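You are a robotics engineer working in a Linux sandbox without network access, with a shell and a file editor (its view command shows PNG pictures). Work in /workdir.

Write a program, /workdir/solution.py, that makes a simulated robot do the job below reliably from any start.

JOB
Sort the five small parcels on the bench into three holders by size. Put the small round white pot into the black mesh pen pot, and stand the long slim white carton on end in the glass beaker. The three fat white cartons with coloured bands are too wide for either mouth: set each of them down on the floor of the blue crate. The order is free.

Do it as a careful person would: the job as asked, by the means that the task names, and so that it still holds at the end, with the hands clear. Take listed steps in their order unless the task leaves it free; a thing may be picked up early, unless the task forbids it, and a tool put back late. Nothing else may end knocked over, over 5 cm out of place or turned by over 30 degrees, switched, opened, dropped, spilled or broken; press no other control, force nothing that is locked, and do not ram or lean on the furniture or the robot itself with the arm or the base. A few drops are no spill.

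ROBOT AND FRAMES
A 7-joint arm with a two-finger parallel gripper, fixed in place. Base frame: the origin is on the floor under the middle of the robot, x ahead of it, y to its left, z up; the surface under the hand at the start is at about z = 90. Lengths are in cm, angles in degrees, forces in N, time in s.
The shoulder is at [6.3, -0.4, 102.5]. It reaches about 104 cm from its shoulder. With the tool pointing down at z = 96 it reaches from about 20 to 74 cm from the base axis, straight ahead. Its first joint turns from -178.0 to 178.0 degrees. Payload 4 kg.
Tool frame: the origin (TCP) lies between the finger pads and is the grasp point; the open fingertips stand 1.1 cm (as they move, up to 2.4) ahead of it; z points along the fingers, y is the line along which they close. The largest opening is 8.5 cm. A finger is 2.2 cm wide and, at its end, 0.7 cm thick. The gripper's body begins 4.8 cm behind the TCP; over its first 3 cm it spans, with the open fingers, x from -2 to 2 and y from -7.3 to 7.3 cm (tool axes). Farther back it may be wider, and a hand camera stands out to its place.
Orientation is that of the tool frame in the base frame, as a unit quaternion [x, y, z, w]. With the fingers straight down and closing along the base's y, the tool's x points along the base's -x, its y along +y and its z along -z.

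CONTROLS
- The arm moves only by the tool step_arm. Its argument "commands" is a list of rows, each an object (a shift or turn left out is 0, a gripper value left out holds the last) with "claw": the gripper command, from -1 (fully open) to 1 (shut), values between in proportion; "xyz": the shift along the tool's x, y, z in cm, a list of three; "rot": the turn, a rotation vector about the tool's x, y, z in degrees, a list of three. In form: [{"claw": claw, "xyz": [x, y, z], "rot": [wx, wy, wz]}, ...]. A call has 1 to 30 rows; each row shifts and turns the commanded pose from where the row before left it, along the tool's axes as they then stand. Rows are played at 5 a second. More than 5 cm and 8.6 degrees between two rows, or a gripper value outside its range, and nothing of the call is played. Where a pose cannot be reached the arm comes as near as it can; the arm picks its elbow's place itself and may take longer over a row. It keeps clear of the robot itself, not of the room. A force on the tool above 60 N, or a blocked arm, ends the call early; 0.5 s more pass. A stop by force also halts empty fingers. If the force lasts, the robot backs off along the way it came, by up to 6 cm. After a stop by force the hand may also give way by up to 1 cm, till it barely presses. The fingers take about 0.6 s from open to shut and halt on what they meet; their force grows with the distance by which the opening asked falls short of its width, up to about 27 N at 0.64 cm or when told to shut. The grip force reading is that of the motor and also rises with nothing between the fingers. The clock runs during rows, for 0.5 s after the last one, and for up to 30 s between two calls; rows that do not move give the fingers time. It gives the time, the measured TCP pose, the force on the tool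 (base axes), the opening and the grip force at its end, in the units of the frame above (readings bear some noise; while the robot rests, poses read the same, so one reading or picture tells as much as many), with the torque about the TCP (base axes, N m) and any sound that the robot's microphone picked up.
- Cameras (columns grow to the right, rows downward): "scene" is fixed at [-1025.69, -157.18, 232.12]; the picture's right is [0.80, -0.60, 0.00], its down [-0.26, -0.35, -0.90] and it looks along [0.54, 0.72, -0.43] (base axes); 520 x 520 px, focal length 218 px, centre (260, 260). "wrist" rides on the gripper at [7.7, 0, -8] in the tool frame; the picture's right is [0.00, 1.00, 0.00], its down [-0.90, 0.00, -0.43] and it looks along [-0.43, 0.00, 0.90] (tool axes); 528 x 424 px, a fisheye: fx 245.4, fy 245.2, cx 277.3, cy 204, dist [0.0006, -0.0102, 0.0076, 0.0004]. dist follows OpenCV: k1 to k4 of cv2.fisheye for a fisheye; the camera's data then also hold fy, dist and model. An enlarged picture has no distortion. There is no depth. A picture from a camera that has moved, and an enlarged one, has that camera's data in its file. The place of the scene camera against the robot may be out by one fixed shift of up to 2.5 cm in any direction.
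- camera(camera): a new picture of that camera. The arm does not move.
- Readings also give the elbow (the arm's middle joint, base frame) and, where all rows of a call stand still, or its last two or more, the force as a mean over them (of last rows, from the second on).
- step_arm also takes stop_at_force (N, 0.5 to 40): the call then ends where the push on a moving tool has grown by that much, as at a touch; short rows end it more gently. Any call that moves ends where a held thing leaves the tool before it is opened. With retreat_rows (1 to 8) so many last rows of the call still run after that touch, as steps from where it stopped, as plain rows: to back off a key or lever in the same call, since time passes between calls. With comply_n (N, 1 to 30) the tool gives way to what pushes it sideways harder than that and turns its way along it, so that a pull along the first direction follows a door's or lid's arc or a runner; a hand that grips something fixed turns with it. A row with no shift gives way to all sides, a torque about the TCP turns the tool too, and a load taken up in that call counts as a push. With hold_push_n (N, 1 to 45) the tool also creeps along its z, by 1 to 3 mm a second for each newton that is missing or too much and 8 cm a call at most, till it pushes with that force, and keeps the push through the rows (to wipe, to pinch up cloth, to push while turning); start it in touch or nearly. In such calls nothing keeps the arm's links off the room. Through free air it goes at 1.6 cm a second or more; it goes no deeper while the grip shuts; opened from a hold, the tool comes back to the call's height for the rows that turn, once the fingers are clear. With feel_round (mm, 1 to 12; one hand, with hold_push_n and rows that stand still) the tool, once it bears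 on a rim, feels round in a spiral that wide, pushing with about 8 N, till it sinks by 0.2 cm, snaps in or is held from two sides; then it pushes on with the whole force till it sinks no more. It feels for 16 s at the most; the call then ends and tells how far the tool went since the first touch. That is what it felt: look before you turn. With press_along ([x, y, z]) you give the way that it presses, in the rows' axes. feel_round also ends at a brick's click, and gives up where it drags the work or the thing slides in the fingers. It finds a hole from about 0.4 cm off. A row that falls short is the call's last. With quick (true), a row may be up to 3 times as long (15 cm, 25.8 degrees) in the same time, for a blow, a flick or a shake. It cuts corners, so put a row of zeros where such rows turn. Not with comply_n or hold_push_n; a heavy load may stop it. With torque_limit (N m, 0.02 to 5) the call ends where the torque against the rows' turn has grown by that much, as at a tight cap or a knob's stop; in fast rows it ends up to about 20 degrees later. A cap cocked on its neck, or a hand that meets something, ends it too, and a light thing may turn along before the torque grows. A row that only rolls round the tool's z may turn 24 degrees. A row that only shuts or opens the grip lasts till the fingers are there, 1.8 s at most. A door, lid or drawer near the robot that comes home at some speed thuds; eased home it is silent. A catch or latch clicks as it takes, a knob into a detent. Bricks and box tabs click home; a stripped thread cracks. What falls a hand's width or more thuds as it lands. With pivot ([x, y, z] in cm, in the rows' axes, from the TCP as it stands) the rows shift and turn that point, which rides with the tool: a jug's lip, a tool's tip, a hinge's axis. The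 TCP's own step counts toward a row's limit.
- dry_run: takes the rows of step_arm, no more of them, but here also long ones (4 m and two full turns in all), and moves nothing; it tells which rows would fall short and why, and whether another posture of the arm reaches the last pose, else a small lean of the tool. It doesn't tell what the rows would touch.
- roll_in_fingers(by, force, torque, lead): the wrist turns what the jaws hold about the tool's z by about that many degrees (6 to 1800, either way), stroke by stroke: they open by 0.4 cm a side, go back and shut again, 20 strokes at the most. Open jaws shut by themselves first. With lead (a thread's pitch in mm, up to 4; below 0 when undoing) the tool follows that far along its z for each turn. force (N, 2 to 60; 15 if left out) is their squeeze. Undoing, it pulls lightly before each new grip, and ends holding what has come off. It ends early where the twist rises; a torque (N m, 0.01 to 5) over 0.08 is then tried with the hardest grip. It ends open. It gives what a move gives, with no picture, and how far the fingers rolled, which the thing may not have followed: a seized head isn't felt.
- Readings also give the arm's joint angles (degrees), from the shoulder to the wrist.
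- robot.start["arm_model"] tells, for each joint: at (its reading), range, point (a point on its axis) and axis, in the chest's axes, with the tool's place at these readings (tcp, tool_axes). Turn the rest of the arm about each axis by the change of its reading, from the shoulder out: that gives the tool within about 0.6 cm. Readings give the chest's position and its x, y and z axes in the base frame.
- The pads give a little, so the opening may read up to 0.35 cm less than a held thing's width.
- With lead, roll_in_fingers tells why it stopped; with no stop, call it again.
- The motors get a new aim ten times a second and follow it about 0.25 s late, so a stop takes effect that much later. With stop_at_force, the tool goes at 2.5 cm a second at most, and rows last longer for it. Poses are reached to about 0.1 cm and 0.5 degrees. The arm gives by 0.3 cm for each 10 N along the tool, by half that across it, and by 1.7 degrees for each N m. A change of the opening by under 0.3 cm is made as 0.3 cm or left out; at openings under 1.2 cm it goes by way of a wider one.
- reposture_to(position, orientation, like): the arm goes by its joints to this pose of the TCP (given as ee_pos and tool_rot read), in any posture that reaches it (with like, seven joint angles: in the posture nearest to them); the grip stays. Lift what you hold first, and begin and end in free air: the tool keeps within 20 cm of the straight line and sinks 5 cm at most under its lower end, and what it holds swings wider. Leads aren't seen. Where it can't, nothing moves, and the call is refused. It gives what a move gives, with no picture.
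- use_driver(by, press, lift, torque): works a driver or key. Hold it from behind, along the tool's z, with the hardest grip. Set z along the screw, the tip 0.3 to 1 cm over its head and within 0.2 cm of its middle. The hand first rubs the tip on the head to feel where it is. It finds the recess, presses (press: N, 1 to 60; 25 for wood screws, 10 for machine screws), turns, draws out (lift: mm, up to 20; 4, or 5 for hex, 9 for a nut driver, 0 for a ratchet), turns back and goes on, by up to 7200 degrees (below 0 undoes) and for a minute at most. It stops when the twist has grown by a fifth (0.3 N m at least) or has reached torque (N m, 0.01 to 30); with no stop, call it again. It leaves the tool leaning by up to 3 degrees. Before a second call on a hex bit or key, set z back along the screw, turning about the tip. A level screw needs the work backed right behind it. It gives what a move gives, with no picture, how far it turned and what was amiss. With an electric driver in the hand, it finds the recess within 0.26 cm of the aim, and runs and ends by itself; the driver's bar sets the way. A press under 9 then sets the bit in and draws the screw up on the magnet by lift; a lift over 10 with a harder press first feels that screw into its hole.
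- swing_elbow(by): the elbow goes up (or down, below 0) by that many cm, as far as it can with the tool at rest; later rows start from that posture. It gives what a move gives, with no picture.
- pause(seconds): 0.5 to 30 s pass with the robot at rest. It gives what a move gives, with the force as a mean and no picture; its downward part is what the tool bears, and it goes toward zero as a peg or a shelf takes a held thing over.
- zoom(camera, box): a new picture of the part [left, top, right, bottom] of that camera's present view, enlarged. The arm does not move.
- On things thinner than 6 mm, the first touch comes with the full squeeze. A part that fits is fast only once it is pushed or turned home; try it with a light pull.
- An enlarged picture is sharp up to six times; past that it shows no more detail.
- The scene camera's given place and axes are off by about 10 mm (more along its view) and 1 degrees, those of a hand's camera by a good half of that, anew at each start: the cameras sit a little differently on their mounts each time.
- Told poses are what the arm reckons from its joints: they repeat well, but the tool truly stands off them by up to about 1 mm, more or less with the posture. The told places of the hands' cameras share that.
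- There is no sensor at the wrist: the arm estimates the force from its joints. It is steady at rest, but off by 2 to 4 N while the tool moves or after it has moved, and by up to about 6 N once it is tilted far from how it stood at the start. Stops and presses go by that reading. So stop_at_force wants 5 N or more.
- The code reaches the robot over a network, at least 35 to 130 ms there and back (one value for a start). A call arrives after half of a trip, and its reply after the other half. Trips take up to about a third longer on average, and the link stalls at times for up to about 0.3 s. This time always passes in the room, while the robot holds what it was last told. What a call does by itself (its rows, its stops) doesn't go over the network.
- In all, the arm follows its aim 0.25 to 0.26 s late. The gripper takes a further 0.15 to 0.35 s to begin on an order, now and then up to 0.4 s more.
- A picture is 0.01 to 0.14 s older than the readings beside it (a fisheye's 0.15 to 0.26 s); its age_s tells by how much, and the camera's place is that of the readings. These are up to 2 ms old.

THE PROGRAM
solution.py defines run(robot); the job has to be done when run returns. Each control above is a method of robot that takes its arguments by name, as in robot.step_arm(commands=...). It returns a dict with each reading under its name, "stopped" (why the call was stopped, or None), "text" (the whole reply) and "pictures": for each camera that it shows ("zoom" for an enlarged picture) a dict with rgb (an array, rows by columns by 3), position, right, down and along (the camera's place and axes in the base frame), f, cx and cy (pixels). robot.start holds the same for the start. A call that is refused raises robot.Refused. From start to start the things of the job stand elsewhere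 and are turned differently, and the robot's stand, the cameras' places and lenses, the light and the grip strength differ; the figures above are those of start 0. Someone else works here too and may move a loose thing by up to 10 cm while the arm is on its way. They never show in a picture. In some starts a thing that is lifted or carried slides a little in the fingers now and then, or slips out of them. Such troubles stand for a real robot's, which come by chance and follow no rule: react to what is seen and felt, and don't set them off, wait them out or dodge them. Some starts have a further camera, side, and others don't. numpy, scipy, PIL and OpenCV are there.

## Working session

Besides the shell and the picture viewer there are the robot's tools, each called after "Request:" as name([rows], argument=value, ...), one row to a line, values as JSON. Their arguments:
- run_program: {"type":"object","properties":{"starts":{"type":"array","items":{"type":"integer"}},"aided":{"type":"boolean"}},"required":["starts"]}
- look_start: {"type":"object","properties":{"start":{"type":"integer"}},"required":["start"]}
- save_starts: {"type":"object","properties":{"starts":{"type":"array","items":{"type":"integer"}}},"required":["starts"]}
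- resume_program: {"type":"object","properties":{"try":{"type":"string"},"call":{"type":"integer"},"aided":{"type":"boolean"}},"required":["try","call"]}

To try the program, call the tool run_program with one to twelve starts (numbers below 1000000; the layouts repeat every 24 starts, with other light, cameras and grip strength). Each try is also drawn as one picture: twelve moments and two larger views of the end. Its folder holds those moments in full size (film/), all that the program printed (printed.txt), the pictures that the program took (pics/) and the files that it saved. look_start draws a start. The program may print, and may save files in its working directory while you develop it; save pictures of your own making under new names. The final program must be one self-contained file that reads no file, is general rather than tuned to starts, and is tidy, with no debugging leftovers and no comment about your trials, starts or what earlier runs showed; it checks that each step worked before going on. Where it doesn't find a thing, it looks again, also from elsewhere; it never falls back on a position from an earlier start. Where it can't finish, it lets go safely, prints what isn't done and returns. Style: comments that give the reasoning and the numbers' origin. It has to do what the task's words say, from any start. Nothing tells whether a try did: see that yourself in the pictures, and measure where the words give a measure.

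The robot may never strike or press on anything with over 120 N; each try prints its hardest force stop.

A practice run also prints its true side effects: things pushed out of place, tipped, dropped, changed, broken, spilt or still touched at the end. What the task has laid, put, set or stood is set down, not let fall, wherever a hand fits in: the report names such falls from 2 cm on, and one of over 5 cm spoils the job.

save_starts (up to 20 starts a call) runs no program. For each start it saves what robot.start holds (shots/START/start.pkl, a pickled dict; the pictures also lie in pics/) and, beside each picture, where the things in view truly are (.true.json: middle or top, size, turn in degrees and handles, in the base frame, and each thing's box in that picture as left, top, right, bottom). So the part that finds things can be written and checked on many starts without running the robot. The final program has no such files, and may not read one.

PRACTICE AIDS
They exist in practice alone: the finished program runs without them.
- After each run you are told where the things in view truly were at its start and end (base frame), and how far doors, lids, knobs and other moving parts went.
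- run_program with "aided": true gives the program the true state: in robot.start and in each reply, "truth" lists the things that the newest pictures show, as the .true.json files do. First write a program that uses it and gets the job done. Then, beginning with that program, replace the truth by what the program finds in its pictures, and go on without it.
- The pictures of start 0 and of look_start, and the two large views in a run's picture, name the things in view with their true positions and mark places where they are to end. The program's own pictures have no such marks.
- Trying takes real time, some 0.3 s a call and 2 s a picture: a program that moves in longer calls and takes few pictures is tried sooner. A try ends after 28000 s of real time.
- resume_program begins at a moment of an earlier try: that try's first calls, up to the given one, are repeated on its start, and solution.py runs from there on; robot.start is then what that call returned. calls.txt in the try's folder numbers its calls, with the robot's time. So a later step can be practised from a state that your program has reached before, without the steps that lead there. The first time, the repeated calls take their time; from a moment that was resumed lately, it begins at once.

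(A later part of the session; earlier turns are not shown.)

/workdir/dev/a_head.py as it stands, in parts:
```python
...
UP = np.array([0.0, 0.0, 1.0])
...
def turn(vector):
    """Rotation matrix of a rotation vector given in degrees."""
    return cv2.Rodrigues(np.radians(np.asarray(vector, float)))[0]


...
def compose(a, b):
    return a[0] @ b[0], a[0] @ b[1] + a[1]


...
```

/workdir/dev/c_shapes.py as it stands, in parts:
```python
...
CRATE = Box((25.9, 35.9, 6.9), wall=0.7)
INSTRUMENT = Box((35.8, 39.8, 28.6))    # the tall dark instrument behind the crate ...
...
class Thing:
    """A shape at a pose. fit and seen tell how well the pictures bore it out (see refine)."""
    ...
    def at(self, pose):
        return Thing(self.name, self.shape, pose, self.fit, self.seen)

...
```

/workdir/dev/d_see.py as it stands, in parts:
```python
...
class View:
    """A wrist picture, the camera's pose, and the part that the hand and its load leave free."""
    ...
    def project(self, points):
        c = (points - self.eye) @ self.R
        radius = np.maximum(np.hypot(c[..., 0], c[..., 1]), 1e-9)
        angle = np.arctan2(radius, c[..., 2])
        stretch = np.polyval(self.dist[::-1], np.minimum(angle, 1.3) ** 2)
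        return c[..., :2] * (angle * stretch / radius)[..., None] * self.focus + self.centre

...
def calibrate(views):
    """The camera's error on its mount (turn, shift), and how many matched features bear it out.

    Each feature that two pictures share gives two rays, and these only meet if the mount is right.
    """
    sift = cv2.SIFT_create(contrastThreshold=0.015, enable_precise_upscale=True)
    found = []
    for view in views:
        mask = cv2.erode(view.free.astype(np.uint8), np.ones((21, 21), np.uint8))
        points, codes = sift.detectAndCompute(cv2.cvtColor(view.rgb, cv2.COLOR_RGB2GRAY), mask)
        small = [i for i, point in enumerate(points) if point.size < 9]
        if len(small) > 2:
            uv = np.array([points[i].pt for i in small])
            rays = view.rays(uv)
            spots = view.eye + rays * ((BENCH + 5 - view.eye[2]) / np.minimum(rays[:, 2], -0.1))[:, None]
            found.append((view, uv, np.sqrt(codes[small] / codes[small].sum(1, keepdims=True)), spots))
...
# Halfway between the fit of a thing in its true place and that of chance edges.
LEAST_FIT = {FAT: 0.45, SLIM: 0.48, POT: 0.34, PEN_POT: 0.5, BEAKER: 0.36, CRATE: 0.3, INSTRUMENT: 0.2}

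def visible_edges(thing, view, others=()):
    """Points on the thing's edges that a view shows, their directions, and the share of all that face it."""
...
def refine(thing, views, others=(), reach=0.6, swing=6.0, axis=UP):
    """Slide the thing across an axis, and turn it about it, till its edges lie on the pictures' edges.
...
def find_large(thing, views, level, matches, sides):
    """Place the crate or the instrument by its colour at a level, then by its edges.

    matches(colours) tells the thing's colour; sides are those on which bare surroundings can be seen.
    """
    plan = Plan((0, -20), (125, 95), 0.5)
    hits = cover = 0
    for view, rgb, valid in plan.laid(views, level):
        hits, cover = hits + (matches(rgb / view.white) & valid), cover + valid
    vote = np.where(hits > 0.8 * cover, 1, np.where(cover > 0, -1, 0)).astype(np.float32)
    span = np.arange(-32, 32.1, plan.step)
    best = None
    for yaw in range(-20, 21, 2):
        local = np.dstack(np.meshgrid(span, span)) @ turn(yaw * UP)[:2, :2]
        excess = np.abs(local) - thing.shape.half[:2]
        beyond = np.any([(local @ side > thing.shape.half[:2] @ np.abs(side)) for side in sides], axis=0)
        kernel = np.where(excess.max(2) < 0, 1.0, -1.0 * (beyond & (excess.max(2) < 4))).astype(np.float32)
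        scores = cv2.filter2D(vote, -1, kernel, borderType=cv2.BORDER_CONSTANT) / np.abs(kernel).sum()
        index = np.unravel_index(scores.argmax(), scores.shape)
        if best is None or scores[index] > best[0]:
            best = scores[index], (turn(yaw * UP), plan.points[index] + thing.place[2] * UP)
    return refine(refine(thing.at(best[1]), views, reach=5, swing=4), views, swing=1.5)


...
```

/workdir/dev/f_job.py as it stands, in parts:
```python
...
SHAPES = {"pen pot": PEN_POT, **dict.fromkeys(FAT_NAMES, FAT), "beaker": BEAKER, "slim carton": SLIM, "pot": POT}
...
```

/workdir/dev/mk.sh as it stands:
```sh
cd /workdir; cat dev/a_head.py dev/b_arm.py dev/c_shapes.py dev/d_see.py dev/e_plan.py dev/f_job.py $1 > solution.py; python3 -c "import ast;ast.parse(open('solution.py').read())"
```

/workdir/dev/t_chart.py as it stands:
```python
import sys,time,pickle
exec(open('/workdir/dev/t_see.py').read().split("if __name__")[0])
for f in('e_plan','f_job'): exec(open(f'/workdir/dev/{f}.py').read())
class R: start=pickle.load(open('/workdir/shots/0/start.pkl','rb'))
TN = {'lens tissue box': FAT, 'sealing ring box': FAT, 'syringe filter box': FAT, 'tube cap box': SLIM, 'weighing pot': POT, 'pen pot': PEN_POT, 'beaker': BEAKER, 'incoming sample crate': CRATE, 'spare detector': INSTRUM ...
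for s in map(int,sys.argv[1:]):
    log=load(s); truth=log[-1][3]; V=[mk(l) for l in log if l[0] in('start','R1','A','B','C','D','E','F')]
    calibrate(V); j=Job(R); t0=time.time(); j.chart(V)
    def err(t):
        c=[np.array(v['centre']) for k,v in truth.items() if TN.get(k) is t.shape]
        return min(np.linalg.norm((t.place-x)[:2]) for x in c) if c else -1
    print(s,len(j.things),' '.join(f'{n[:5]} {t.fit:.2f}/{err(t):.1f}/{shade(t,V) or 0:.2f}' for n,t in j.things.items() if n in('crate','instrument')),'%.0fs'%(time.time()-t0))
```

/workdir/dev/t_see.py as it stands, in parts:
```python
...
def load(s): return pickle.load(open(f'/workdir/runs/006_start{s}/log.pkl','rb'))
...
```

View /tmp/o.png

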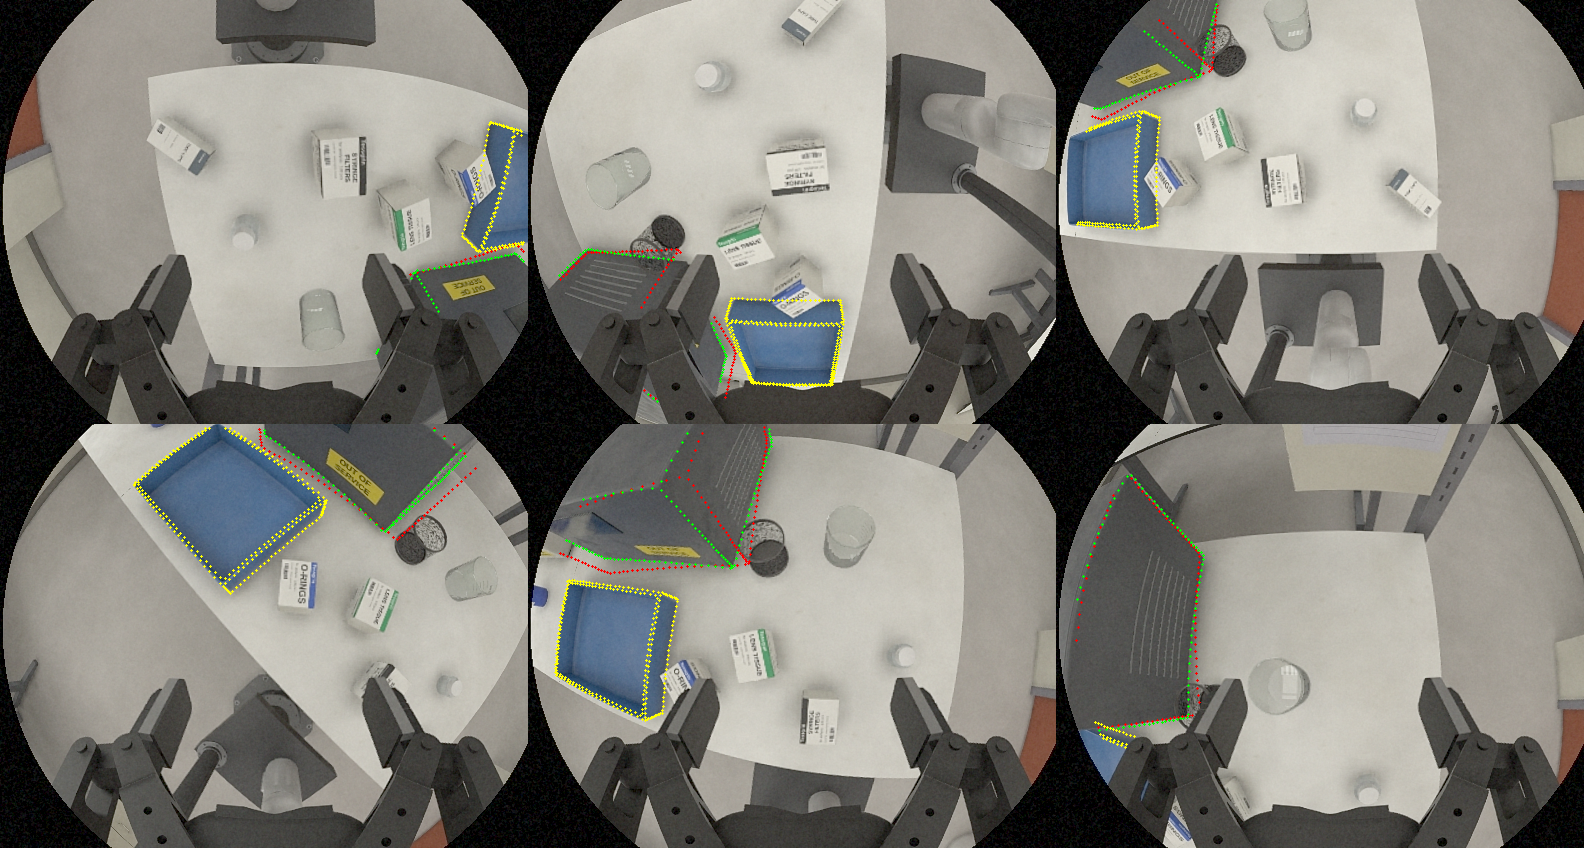

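```bash
cd /workdir && export OMP_NUM_THREADS=1 OPENBLAS_NUM_THREADS=1 && python3 - <<'E'
p='dev/d_see.py'; s=open(p).read()
s=s.replace("""    best = None
    for yaw in range(-20, 21, 2):""","""    found = []
    for yaw in sorted(range(-21, 22, 7), key=abs):""")
s=s.replace("""        scores = cv2.filter2D(vote, -1, kernel, borderType=cv2.BORDER_CONSTANT) / np.abs(kernel).sum()
""","""        scores = cv2.filter2D(vote, -1, kernel, borderType=cv2.BORDER_CONSTANT)
""")
s=s.replace("""        if best is None or scores[index] > best[0]:
            best = scores[index], (turn(yaw * UP), plan.points[index] + thing.place[2] * UP)
    return refine(refine(thing.at(best[1]), views, reach=5, swing=4), views, swing=1.5)
""","""        rough = thing.at((turn(yaw * UP), plan.points[index] + thing.place[2] * UP))
        found.append(refine(refine(rough, views, reach=5, swing=3.5), views, swing=1.5))
        if found[-1].fit > 0.6:       # no wrong pose fits this well
            break
    return max(found, key=lambda t: t.fit)
""")
s=s.replace("CRATE: 0.3, INSTRUMENT: 0.2}","CRATE: 0.4, INSTRUMENT: 0.4}")
open(p,'w').write(s)
E
python3 dev/t_chart.py 24 25 26 27 28 29 & python3 dev/t_chart.py 30 31 32 33 34 35 > /tmp/b.txt; wait; cat /tmp/b.txt; sh dev/mk.sh dev/z_log.py
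```

```text
24 9 instr 0.71/0.6/0.00 crate 0.74/0.8/0.57 14s
25 9 instr 0.70/0.2/0.00 crate 0.70/0.5/0.52 15s
26 9 instr 0.72/0.2/0.00 crate 0.73/0.4/0.47 15s
27 9 instr 0.73/0.4/0.00 crate 0.68/0.2/0.57 14s
28 9 instr 0.74/0.2/0.46 crate 0.73/0.8/0.55 14s
29 9 instr 0.79/0.3/0.00 crate 0.76/0.6/0.56 15s
30 9 instr 0.75/0.2/0.00 crate 0.75/0.3/0.60 14s
31 9 instr 0.76/0.3/0.00 crate 0.78/0.4/0.54 16s
32 9 instr 0.79/-1.0/0.00 crate 0.74/0.5/0.58 16s
33 9 instr 0.83/0.2/0.00 crate 0.82/0.1/0.58 14s
34 9 instr 0.78/0.6/0.00 crate 0.75/0.6/0.49 14s
35 9 instr 0.69/-1.0/0.00 crate 0.65/0.2/0.58 16s
```

Request:
run_program(starts=[0], aided=true)

```text
start 0: the program ran to its end; ended at 259 s after 177 calls; force stops 0; side effects: salt pot is still touched; picture: runs/009_start0/film.png
truly, at the start (base frame, cm): weighing pot middle [65.0, -3.0, 92.6], turned -158.0 degrees; pen pot middle [86.1, 10.0, 94.9], turned 65.0 degrees; tube cap box middle [64.6, -26.4, 92.0], turned 175.0 degrees; lab stand middle [-1007.2, 0.6, 115.0], turned -41.0 degrees; sealing ring box middle [43.3, 6.7, 94.2], turned -128.0 degrees; incoming sample crate top [38.0, 47.0, 90.5], turned 0.0 degrees; lens tissue box middle [31.5, 20.2, 94.2], turned -127.0 degrees; syringe filter box middle [26.0, -10.1, 94.2], turned 150.0 degrees; incoming sample crate middle [38.0, 47.0, 93.5], turned -90.0 degrees; spare detector middle [76.9, 40.0, 105.0], turned -90.0 degrees
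truly, at the end (base frame, cm): weighing pot middle [86.5, 10.0, 104.9], turned -139.0 degrees; pen pot middle [86.1, 10.0, 94.9], turned 65.0 degrees; beaker middle [87.6, -16.5, 95.5], turned 99.0 degrees; lab stand middle [-1007.2, 0.6, 115.0], turned -41.0 degrees; spare detector middle [76.9, 40.0, 105.0], turned -90.0 degrees; laminated log sheet middle [100.9, -16.5, 128.0], turned -90.0 degrees
  53.  14.  23. -15.  73.   6.] w 3.51
Trying again: there is no way to put the pot down.
   load fit 1.02 seen 0.58 shift [ 1.55 -0.   -1.48] turn [ 0.   0.2 -0. ] err [0.74 0.11 2.1 ]
  look 42 t=248 at [ 85.94   9.89 108.75] j [  9.  53.  14.  23. -15.  73.   6.] w 3.51
Trying again: there is no way to put the pot down.
   load fit 1.01 seen 0.58 shift [ 1.54 -0.   -1.47] turn [ 0.   0.2 -0. ] err [0.74 0.11 2.1 ]
  look 43 t=249 at [ 85.94   9.89 108.76] j [  9.  53.  14.  23. -15.  73.   6.] w 3.51
Trying again: there is no way to put the pot down.
   load fit 1.01 seen 0.58 shift [ 1.55 -0.   -1.48] turn [ 0.   0.2 -0. ] err [0.74 0.11 2.11]
  look 44 t=250 at [ 85.94   9.89 108.76] j [  9.  53.  14.  23. -15.  73.   6.] w 3.51
Trying again: there is no way to put the pot down.
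   load fit 0.97 seen 0.59 shift [ 1.54 -0.   -1.46] turn [ 0.   -0.06 -0.  ] err [0.73 0.11 2.08]
  look 45 t=252 at [ 85.93   9.89 108.75] j [  9.  53.  14.  23. -15.  73.   6.] w 3.51
Trying again: there is no way to put the pot down.
   load fit 1.01 seen 0.58 shift [ 1.54 -0.   -1.46] turn [ 0.    0.37 -0.  ] err [0.74 0.11 2.09]
  look 46 t=253 at [ 85.94   9.89 108.76] j [  9.  53.  14.  23. -15.  73.   6.] w 3.51
Trying again: there is no way to put the pot down.
   load fit 0.97 seen 0.59 shift [ 1.54 -0.   -1.46] turn [ 0.    0.08 -0.  ] err [0.73 0.11 2.09]
  look 47 t=254 at [ 85.93   9.89 108.76] j [  9.  53.  14.  23. -15.  73.   6.] w 3.51
Trying again: there is no way to put the pot down.
   load fit 1.02 seen 0.57 shift [ 1.55 -0.   -1.47] turn [ 0.    0.34 -0.  ] err [0.74 0.11 2.11]
  look 48 t=255 at [ 85.94   9.89 108.76] j [  9.  53.  14.  23. -15.  73.   6.] w 3.51
Trying again: there is no way to put the pot down.
   load fit 1.01 seen 0.58 shift [ 1.55 -0.   -1.47] turn [ 0.    0.34 -0.  ] err [0.74 0.11 2.1 ]
  look 49 t=256 at [ 85.94   9.89 108.75] j [  9.  53.  14.  23. -15.  73.   6.] w 3.51
Trying again: there is no way to put the pot down.
   load fit 1.02 seen 0.58 shift [ 1.55 -0.   -1.47] turn [ 0.    0.34 -0.  ] err [0.74 0.11 2.1 ]
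  look 50 t=258 at [ 85.94   9.89 108.75] j [  9.  53.  14.  23. -15.  73.   6.] w 3.51
Trying again: there is no way to put the pot down.
   load fit 0.98 seen 0.59 shift [ 1.54 -0.   -1.46] turn [ 0.    0.17 -0.  ] err [0.73 0.11 2.08]
  look 51 t=259 at [ 85.93   9.89 108.76] j [  9.  53.  14.  23. -15.  73.   6.] w 3.51
Trying again: there is no way to put the pot down.
Not done: pot, slim carton
end t 259.0
```

```bash
cd /workdir && head -190 runs/009_start0/printed.txt | cut -c1-190; ls runs/009_start0/pics | head -50 | tr '\n' ' '
```

```text
  look 0 t=5 at [ 38.   6. 122.] j [ 12.   3.   2.  71.  -0. 106.  80.] w 8.51
  look 1 t=10 at [ 32.97   0.1  127.05] j [ -3. -18.  -2.  83.  -1.  93.   1.] w 8.51
  look 2 t=13 at [ 29.02  25.97 127.95] j [ 24. -13. -16.  80.  -7.  84.   7.] w 8.51
  look 3 t=18 at [ 47.98  12.   127.1 ] j [11. -2. -8. 75.  4. 78. -8.] w 8.51
  look 4 t=21 at [ 70.89  -0.11 125.08] j [-1. 21. -1. 54.  0. 66.  0.] w 8.51
  look 5 t=25 at [ 54.08 -14.   120.87] j [-13.   8.   5.  74.  -2.  73.   3.] w 8.51
  look 6 t=29 at [ 30.04  -9.89 118.09] j [-15. -18.   5.  98.   2.  85.   0.] w 8.51
mount [-0.22  0.36  0.26  0.11 -0.08  0.44] 8
   pen pot: [86.18  9.93 94.9 ] fit 0.78 seen 5.8 err [ 0.08 -0.07  0.  ] up [0. 0. 1.]
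   first fat carton: [31.6  20.15 94.25] fit 0.72 seen 6.0 err [ 0.1  -0.05  0.05] up [0. 0. 1.]
   second fat carton: [43.4   6.63 94.25] fit 0.70 seen 7.0 err [ 0.1  -0.07  0.05] up [0. 0. 1.]
   third fat carton: [ 26.06 -10.18  94.25] fit 0.59 seen 5.6 err [ 0.06 -0.08  0.05] up [0. 0. 1.]
   beaker: [ 87.82 -16.65  95.5 ] fit 0.57 seen 4.4 err [ 0.22 -0.15  0.  ] up [0. 0. 1.]
   slim carton: [ 64.68 -26.52  92.  ] fit 0.64 seen 5.5 err [ 0.08 -0.12  0.  ] up [0. 0. 1.]
   pot: [65.06 -3.07 92.62] fit 0.46 seen 7.6 err [ 0.06 -0.07  0.03] up [0. 0. 1.]
  chart 14.8s [('instrument', array([ 77.06,  40.06, 105.5 ]), np.float64(0.71), None), ('crate', array([37.71, 47.02, 93.45]), np.float64(0.75), array([-0.29,  0.02, -0.05]))]
CHOOSE 0.1s ('third fat carton', [0.0, 0.0, 0.0, 3.6, 6.0, 4.2], np.float64(0.6), np.float64(8.4))
  open_to 8.40 -> 8.51 f 0.0
  look 7 t=49 at [ 25.97 -10.1  103.69] j [-18. -11.   8. 118.   1.  73.  -5.] w 8.51
   third fat carton: [ 26.08 -10.19  94.25] fit 0.82 seen 1.0 err [ 0.08 -0.09  0.05] up [0. 0. 1.]
  lower to [ 26.08 -10.19 101.22] short 0.06 off [ 0.03 -0.04  0.06] F [0.8, 1.2, -0.9]
  look 8 t=52 at [ 26.12 -10.23 101.29] j [-18.  -9.   8. 121.   2.  68.  -5.] w 8.51
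   third fat carton: [ 26.08 -10.18  94.25] fit 0.86 seen 1.0 err [ 0.08 -0.08  0.05] up [0. 0. 1.]
  lower to [ 26.08 -10.18 101.22] short -0.06 off [-0.04  0.01 -0.06] F [1.6, 0.1, -1.3]
  lower to [ 26.08 -10.18  96.81] short 0.07 off [-0.01 -0.02  0.07] F [0.1, 0.9, 0.7]
  open_to 0.00 -> 5.99 f 27.6
   load fit 0.91 seen 0.80 shift [ 0.04 -0.    0.08] turn [0. 0. 0.] err [ 0.12 -0.02  0.05]
  look 9 t=62 at [ 26.   -10.11 109.29] j [-17. -12.   8. 108.   2.  84.  -6.] w 5.99
   load fit 0.62 seen 0.78 shift [-0.13 -0.    0.07] turn [0.   0.17 0.  ] err [-0.04 -0.11 -0.01]
  look 10 t=69 at [ 32.06  46.93 109.22] j [ 48.  35. -29.  53.  16.  95.  19.] w 5.99
  lower to [31.91 47.15 97.38] short 0.03 off [-0.01 -0.03  0.03] F [1.0, 0.4, 0.4]
  open_to 7.40 -> 7.4 f 0.0
  look 11 t=82 at [ 31.9   47.11 104.06] j [ 46.  36. -30.  62.  17.  86.  18.] w 7.4
   third fat carton: [32.05 46.93 94.75] fit 1.05 seen 1.0 err [ 0.15 -0.07  0.05] up [-0. -0.  1.]
CHOOSE 0.1s ('first fat carton', [0.0, 0.0, 0.0, 3.6, 6.0, 4.2], np.float64(0.7), np.float64(8.400000000000002))
  open_to 8.40 -> 8.4 f 0.0
  look 12 t=87 at [ 31.73  20.2  103.8 ] j [ 18.   5. -22. 104.   2.  72.  14.] w 8.4
   first fat carton: [31.63 20.11 94.25] fit 0.71 seen 1.0 err [ 0.13 -0.09  0.05] up [0. 0. 1.]
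   second fat carton: [43.46  6.58 94.25] fit 0.70 seen 1.0 err [ 0.16 -0.12  0.05] up [0. 0. 1.]
  lower to [ 31.63  20.11 101.22] short -0.06 off [ 0.01 -0.06 -0.06] F [0.3, 0.4, 0.0]
  look 13 t=90 at [ 31.65  20.06 101.2 ] j [ 18.   6. -22. 107.   2.  67.  13.] w 8.4
   first fat carton: [31.63 20.09 94.25] fit 0.72 seen 1.0 err [ 0.13 -0.11  0.05] up [0. 0. 1.]
   second fat carton: [43.47  6.5  94.25] fit 0.67 seen 1.0 err [ 0.17 -0.2   0.05] up [0. 0. 1.]
  lower to [ 31.63  20.09 101.22] short -0.02 off [ 0.02 -0.03 -0.02] F [0.1, 0.9, -0.1]
  lower to [31.63 20.09 96.81] short 0.02 off [0.03 0.02 0.02] F [1.3, -0.1, 0.9]
  open_to 0.00 -> 5.88 f 26.7
      STOP step_arm stopped in row 7: the held thing left the tool; the commanded pose is now the measured one [31.62, 20.11, 103.6] [-0.1, -0.2, -1.0] 0.18
Trying again: the first fat carton slipped out.
  look 14 t=103 at [ 25.06  22.85 115.42] j [ 19. -22. -16. 107. -13.  70.  16.] w 0.0
  look 15 t=106 at [ 32.69  13.   115.55] j [  9. -21.  -9. 107.  -7.  68.   9.] w 0.0
   second fat carton: [43.41  6.62 94.25] fit 0.80 seen 2.0 err [ 0.11 -0.08  0.05] up [0. 0. 1.]
   first fat carton: [31.77 20.   94.25] fit 0.93 seen 2.0 err [ 0.17 -0.1   0.05] up [0. 0. 1.]
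CHOOSE 0.1s ('first fat carton', [0.0, 0.0, 0.0, 3.6, 6.0, 4.2], np.float64(0.7), np.float64(8.4))
  open_to 8.40 -> 8.4 f 0.0
  look 16 t=114 at [ 31.64  20.03 103.72] j [ 18.   5. -21. 104.   2.  72.  14.] w 8.4
   second fat carton: [43.47  6.53 94.25] fit 0.67 seen 1.0 err [ 0.17 -0.17  0.05] up [0. 0. 1.]
   first fat carton: [31.77 19.95 94.25] fit 0.72 seen 1.0 err [ 0.17 -0.15  0.05] up [0. 0. 1.]
  lower to [ 31.77  19.95 101.22] short -0.02 off [-0.01 -0.02 -0.02] F [0.8, 1.4, 0.0]
  look 17 t=118 at [ 31.76  19.94 101.22] j [ 18.   6. -21. 108.   2.  67.  13.] w 8.4
   second fat carton: [43.47  6.53 94.25] fit 0.66 seen 1.0 err [ 0.17 -0.17  0.05] up [0. 0. 1.]
   first fat carton: [31.78 19.96 94.25] fit 0.73 seen 1.0 err [ 0.18 -0.14  0.05] up [0. 0. 1.]
  lower to [ 31.78  19.96 101.22] short 0.03 off [0.03 0.02 0.03] F [0.2, 0.6, -0.6]
  lower to [31.78 19.96 96.81] short -0.04 off [ 0.03 -0.01 -0.04] F [0.7, -0.1, 0.2]
      TRUTH lens tissue box [31.6, 20.1, 94.2] -127.0 -> [31.8, 19.9, 94.2] -127.0 [90.0, 98.5]
  open_to 0.00 -> 5.85 f 26.9
   load fit 0.64 seen 0.80 shift [-0.    0.   -0.02] turn [ 0. -0. -0.] err [0.02 0.06 0.01]
  look 18 t=128 at [ 31.74  19.86 109.35] j [ 18.   3. -21.  95.   1.  83.  15.] w 5.85
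   load fit 0.62 seen 0.80 shift [-0.07 -0.   -0.06] turn [ 0.    0.26 -0.  ] err [-0.03 -0.09  0.06]
  look 19 t=131 at [ 31.96  36.27 109.36] j [ 34.  21. -31.  75.  11.  86.  26.] w 5.85
   third fat carton: [32.04 46.93 94.75] fit 1.13 seen 1.0 err [ 0.14 -0.07  0.05] up [-0. -0.  1.]
  lower to [31.94 36.29 97.25] short 0.11 off [-0.05 -0.17  0.11] F [-0.4, 0.1, 3.5]
      TRUTH lens tissue box [31.9, 36.1, 94.8] -90.0 -> [32.0, 36.2, 94.7] -90.0 [90.5, 99.0]
  open_to 7.40 -> 7.47 f 0.2
  look 20 t=144 at [ 31.92  36.14 104.07] j [ 34.  22. -30.  83.  12.  78.  25.] w 7.47
   first fat carton: [32.11 36.05 94.77] fit 0.96 seen 1.0 err [ 0.11 -0.15  0.07] up [0. 0. 1.]
CHOOSE 0.0s ('second fat carton', [0.0, 0.0, 0.0, 3.6, 6.0, 4.2], np.float64(0.7), np.float64(8.400000000000004))
  open_to 8.40 -> 8.47 f 0.0
  look 21 t=149 at [ 43.53   6.56 103.77] j [ -2.  12. -14.  96.   3.  73.  41.] w 8.47
   second fat carton: [43.4   6.56 94.25] fit 0.73 seen 1.0 err [ 0.1  -0.14  0.05] up [0. 0. 1.]
  lower to [ 43.4    6.56 101.22] short 0.03 off [0.03 0.04 0.03] F [1.4, 0.7, 0.0]
  look 22 t=153 at [ 43.44   6.6  101.26] j [ -1.  13. -14.  99.   4.  69.  39.] w 8.47
   second fat carton: [43.41  6.56 94.25] fit 0.67 seen 1.0 err [ 0.11 -0.14  0.05] up [0. 0. 1.]
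  lower to [ 43.41   6.56 101.22] short 0.01 off [-0.01 -0.    0.01] F [1.0, 1.3, -0.1]
  lower to [43.41  6.56 96.81] short -0.04 off [-0.01 -0.07 -0.04] F [0.4, -0.8, 1.3]
      TRUTH sealing ring box [43.3, 6.7, 94.2] -128.0 -> [43.5, 6.6, 94.2] -127.0 [90.0, 98.5]
  open_to 0.00 -> 5.77 f 24.6
   load fit 0.72 seen 0.80 shift [0.09 0.   0.03] turn [-0.  0.  0.] err [-0.02 -0.03  0.01]
  look 23 t=162 at [ 43.33   6.51 109.3 ] j [ -1.  10. -14.  87.   2.  83.  40.] w 5.77
   load fit 0.63 seen 0.79 shift [ 0.02  0.   -0.  ] turn [0.   0.26 0.  ] err [-0.01 -0.06  0.02]
  look 24 t=168 at [ 43.59  46.92 109.28] j [ 46.  46. -21.  30.  16. 106.  33.] w 5.77
   third fat carton: [31.97 46.95 94.75] fit 1.01 seen 0.8 err [ 0.07 -0.05  0.05] up [-0. -0.  1.]
  lower to [43.51 47.03 97.31] short 0.05 off [0.08 0.   0.05] F [0.5, 1.8, 0.0]
  open_to 7.40 -> 7.47 f 0.1
  look 25 t=180 at [ 43.56  47.03 104.02] j [ 44.  45. -21.  43.  15.  94.  32.] w 7.47
   second fat carton: [43.72 47.04 94.76] fit 0.91 seen 1.0 err [ 0.12 -0.06  0.06] up [-0.  0.  1.]
CHOOSE 1.2s ('pot', [30.0, 0.0, 0.5, 0.7999999999999999, 3.5, 2.6], np.float64(10.1), np.float64(5.9))
  open_to 5.90 -> 5.88 f 0.1
  look 26 t=192 at [ 64.36  -2.99 104.65] j [  8.  19.  17.  92. -13.  41.  14.] w 5.88
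   pot: [65.09 -3.1  92.62] fit 0.84 seen 1.0 err [ 0.09 -0.1   0.03] up [0. 0. 1.]
  lower to [64.42 -3.1  98.93] short 0.01 off [-0.02  0.03  0.01] F [1.9, 2.0, -0.2]
  look 27 t=197 at [64.39 -3.06 98.96] j [  6.  22.  14.  99. -17.  30.  18.] w 5.88
   pot: [65.09 -3.1  92.62] fit 0.66 seen 1.0 err [ 0.09 -0.1   0.03] up [0. 0. 1.]
  lower to [64.42 -3.1  98.93] short -0.06 off [ 0.08 -0.01 -0.06] F [0.6, 1.4, 0.1]
  lower to [64.42 -3.1  96.47] short 0.03 off [-0.03 -0.06  0.03] F [1.3, 1.6, 1.1]
      TRUTH weighing pot [65.0, -3.0, 92.6] -158.0 -> [65.0, -3.2, 92.6] -158.0 [90.0, 95.3]
  open_to 0.00 -> 3.51 f 26.8
      STOP step_arm stopped in row 9: the held thing left the tool; the commanded pose is now the measured one [64.37, -3.15, 105.55] [2.0, 1.8, -0.5] 0.0
Trying again: the pot slipped out.
  look 28 t=209 at [ 61.94   3.54 115.47] j [15. 16. 16. 74. -6. 66.  5.] w 0.0
  look 29 t=212 at [ 60.99  -9.49 115.48] j [ 5. 16. 21. 74. -8. 67.  6.] w 0.0
   pot: [65.11 -5.42 92.62] fit 0.64 seen 2.0 err [ 0.11 -0.02  0.03] up [0. 0. 1.]
CHOOSE 1.1s ('pot', [30.0, 0.0, 0.5, 0.7999999999999999, 3.5, 2.6], np.float64(10.1), np.float64(5.9))
  open_to 5.90 -> 5.92 f 0.0
  look 30 t=218 at [ 64.45  -5.5  104.68] j [  3.  19.  15.  91. -14.  41.  17.] w 5.92
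   pot: [65.11 -5.46 92.62] fit 0.81 seen 1.0 err [ 0.11 -0.06  0.03] up [0. 0. 1.]
  lower to [64.44 -5.46 98.93] short 0.02 off [ 0.07 -0.03  0.02] F [1.0, 2.2, -0.6]
  look 31 t=223 at [64.51 -5.48 98.97] j [  1.  22.  12.  97. -17.  32.  21.] w 5.92
   pot: [65.15 -5.5  92.62] fit 0.66 seen 1.0 err [ 0.15 -0.1   0.03] up [0. 0. 1.]
  lower to [64.48 -5.5  98.93] short -0.08 off [ 0.05  0.04 -0.08] F [1.6, 1.8, -0.2]
  lower to [64.48 -5.5  96.47] short 0.03 off [-0.01 -0.05  0.03] F [1.9, 0.7, 0.1]
  open_to 0.00 -> 3.51 f 26.9
   load fit 0.75 seen 0.63 shift [ 0.1  -0.   -0.16] turn [ 0.   -1.57  0.  ] err [ 0.11 -0.03  0.17]
  look 32 t=232 at [ 64.42  -5.54 108.92] j [  4.  17.  17.  86. -14.  48.  17.] w 3.51
   load fit 1.00 seen 0.59 shift [ 1.57 -0.   -1.47] turn [ 0.    0.34 -0.  ] err [0.74 0.11 2.11]
  look 33 t=237 at [ 85.93   9.89 108.76] j [  9.  53.  14.  23. -15.  73.   6.] w 3.51
Trying again: there is no way to put the pot down.
   load fit 1.02 seen 0.57 shift [ 1.55 -0.   -1.47] turn [ 0.    0.17 -0.  ] err [0.74 0.11 2.09]
  look 34 t=238 at [ 85.94   9.89 108.75] j [  9.  53.  14.  23. -15.  73.   6.] w 3.51
Trying again: there is no way to put the pot down.
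   load fit 0.98 seen 0.59 shift [ 1.54 -0.   -1.45] turn [ 0.   -0.01 -0.  ] err [0.73 0.11 2.08]
  look 35 t=239 at [ 85.93   9.89 108.76] j [  9.  53.  14.  23. -15.  73.   6.] w 3.51
Trying again: there is no way to put the pot down.
   load fit 1.01 seen 0.58 shift [ 1.56 -0.   -1.49] turn [ 0.    0.17 -0.  ] err [0.74 0.11 2.11]
  look 36 t=240 at [ 85.94   9.89 108.75] j [  9.  53.  14.  23. -15.  73.   6.] w 3.51
Trying again: there is no way to put the pot down.
   load fit 0.98 seen 0.59 shift [ 1.55  0.   -1.47] turn [ 0.   -0.09 -0.  ] err [0.73 0.11 2.09]
  look 37 t=242 at [ 85.93   9.89 108.75] j [  9.  53.  14.  23. -15.  73.   6.] w 3.51
Trying again: there is no way to put the pot down.
   load fit 1.01 seen 0.58 shift [ 1.55 -0.   -1.48] turn [ 0.   0.2 -0. ] err [0.74 0.11 2.1 ]
  look 38 t=243 at [ 85.94   9.89 108.75] j [  9.  53.  14.  23. -15.  73.   6.] w 3.51
Trying again: there is no way to put the pot down.
   load fit 1.01 seen 0.58 shift [ 1.55 -0.   -1.48] turn [ 0.   0.2 -0. ] err [0.74 0.11 2.1 ]
  look 39 t=244 at [ 85.94   9.89 108.75] j [  9.  53.  14.  23. -15.  73.   6.] w 3.51
Trying again: there is no way to put the pot down.
   load fit 1.02 seen 0.58 shift [ 1.55 -0.   -1.48] turn [0.  0.2 0. ] err [0.74 0.11 2.11]
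  look 40 t=245 at [ 85.94   9.89 108.76] j [  9.  53.  14.  23. -15.  73.   6.] w 3.51
Trying again: there is no way to put the pot down.
   load fit 1.01 seen 0.58 shift [ 1.55 -0.   -1.48] turn [ 0.   0.2 -0. ] err [0.74 0.11 2.11]
  look 41 t=247 at [ 85.94   9.89 108.76] j [  9.  53.  14.  23. -15.  73.   6.] w 3.51
Trying again: there is no way to put the pot down.
   load fit 1.02 seen 0.58 shift [ 1.55 -0.   -1.48] turn [ 0.   0.2 -0. ] err [0.74 0.11 2.1 ]
  look 42 t=248 at [ 85.94   9.89 108.75] j [  9.  53.  14.  23. -15.  73.   6.] w 3.51
Trying again: there is no way to put the pot down.
   load fit 1.01 seen 0.58 shift [ 1.54 -0.   -1.47] turn [ 0.   0.2 -0. ] err [0.74 0.11 2.1 ]
  look 43 t=249 at [ 85.94   9.89 108.76] j [  9.  53.  14.  23. -15.  73.   6.] w 3.51
Trying again: there is no way to put the pot down.
   load fit 1.01 seen 0.58 shift [ 1.55 -0.   -1.48] turn [ 0.   0.2 -0. ] err [0.74 0.11 2.11]
  look 44 t=250 at [ 85.94   9.89 108.76] j [  9.  53.  14.  23. -15.  73.   6.] w 3.51
Trying again: there is no way to put the pot down.
   load fit 0.97 seen 0.59 shift [ 1.54 -0.   -1.46] turn [ 0.   -0.06 -0.  ] err [0.73 0.11 2.08]
  look 45 t=252 at [ 85.93   9.89 108.75] j [  9.  53.  14.  23. -15.  73.   6.] w 3.51
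Trying again: there is no way to put the pot down.
   load fit 1.01 seen 0.58 shift [ 1.54 -0.   -1.46] turn [ 0.    0.37 -0.  ] err [0.74 0.11 2.09]
  look 46 t=253 at [ 85.94   9.89 108.76] j [  9.  53.  14.  23. -15.  73.   6.] w 3.51
Trying again: there is no way to put the pot down.
   load fit 0.97 seen 0.59 shift [ 1.54 -0.   -1.46] turn [ 0.    0.08 -0.  ] err [0.73 0.11 2.09]
  look 47 t=254 at [ 85.93   9.89 108.76] j [  9.  53.  14.  23. -15.  73.   6.] w 3.51
Trying again: there is no way to put the pot down.
   load fit 1.02 seen 0.57 shift [ 1.55 -0.   -1.47] turn [ 0.    0.34 -0.  ] err [0.74 0.11 2.11]
  look 48 t=255 at [ 85.94   9.89 108.76] j [  9.  53.  14.  23. -15.  73.   6.] w 3.51
Trying again: there is no way to put the pot down.
   load fit 1.01 seen 0.58 shift [ 1.55 -0.   -1.47] turn [ 0.    0.34 -0.  ] err [0.74 0.11 2.1 ]
  look 49 t=256 at [ 85.94   9.89 108.75] j [  9.  53.  14.  23. -15.  73.   6.] w 3.51
Trying again: there is no way to put the pot down.
   load fit 1.02 seen 0.58 shift [ 1.55 -0.   -1.47] turn [ 0.    0.34 -0.  ] err [0.74 0.11 2.1 ]
  look 50 t=258 at [ 85.94   9.89 108.75] j [  9.  53.  14.  23. -15.  73.   6.] w 3.51
Trying again: there is no way to put the pot down.
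   load fit 0.98 seen 0.59 shift [ 1.54 -0.   -1.46] turn [ 0.    0.17 -0.  ] err [0.73 0.11 2.08]
  look 51 t=259 at [ 85.93   9.89 108.76] j [  9.  53.  14.  23. -15.  73.   6.] w 3.51
Trying again: there is no way to put the pot down.
Not done: pot, slim carton
end t 259.0
000_scene.json 000_scene.png 000_wrist.json 000_wrist.png 003_wrist.json 003_wrist.png 007_wrist.json 007_wrist.png 010_wrist.json 010_wrist.png 014_wrist.json 014_wrist.png 017_wrist.json 017_wrist.png 021_wrist.json 021_wrist.png 024_wrist.json 024_wrist.png 029_wrist.json 029_wrist.png 033_wrist.json 033_wrist.png 040_wrist.json 040_wrist.png 044_wrist.json 044_wrist.png 052_wrist.json 052_wrist.png 057_wrist.json 057_wrist.png 060_wrist.json 060_wrist.png 071_wrist.json 071_wrist.png 075_wrist.json 075_wrist.png 080_wrist.json 080_wrist.png 083_wrist.json 083_wrist.png 090_wrist.json 090_wrist.png 094_wrist.json 094_wrist.png 101_wrist.json 101_wrist.png 106_wrist.json 106_wrist.png 109_wrist.json 109_wrist.png 
```

```bash
cd /workdir && export OMP_NUM_THREADS=1 OPENBLAS_NUM_THREADS=1 && cat > dev/ov.py <<'E'
import sys,pickle,glob
for f in('a_head','b_arm','c_shapes','d_see','e_plan','f_job'): exec(open(f'/workdir/dev/{f}.py').read())
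np.set_printoptions(precision=2,suppress=True,linewidth=180)
ALL={**SHAPES,'crate':CRATE,'instrument':INSTRUMENT}
def getlog(r): return pickle.load(open(glob.glob(f'/workdir/runs/{r}/log.pkl')[0],'rb'))
def view(l): return View(l['pic'],l['pose'],l['width'],l['mount'])
def draw(l,on=True,zoom=1,crop=None,extra=()):
    v=view(l); im=cv2.resize(v.rgb,None,fx=zoom,fy=zoom,interpolation=cv2.INTER_CUBIC)
    T=[(Thing(n,ALL[n],p),(255,255,0)) for n,p in l['things'].items()]
    if l['load']: T+=[(Thing('l',ALL[l['load'][0]],compose(l['pose'],l['load'][k])),c) for k,c in((1,(255,0,0)),(2,(0,255,0)))]
    for th,col in (T if on else [])+list(extra):
        for u in v.project(visible_edges(th,v)[0]): cv2.circle(im,tuple(int(round((x+.5)*zoom-.5)) for x in u),1,col,-1)
    if crop: im=im[crop[1]*zoom:crop[3]*zoom,crop[0]*zoom:crop[2]*zoom]
    return im
def save(ims,cols):
    ims=ims+[0*ims[0]]*(-len(ims)%cols)
    cv2.imwrite('/tmp/o.png',np.vstack([np.hstack(ims[i:i+cols]) for i in range(0,len(ims),cols)])[...,::-1])
if __name__=='__main__':
    log=getlog(sys.argv[1]); mode=sys.argv[2]; idx=list(map(int,sys.argv[3:]))
    if mode=='z': save([draw(log[i],True,2,(140,70,410,370)) for i in idx],min(3,len(idx)))
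    else: save([draw(log[i],mode=='o') for i in idx],min(3,len(idx)))
E
python3 dev/ov.py 009_start0 z 32 33 10
```

```text
(no output)
```

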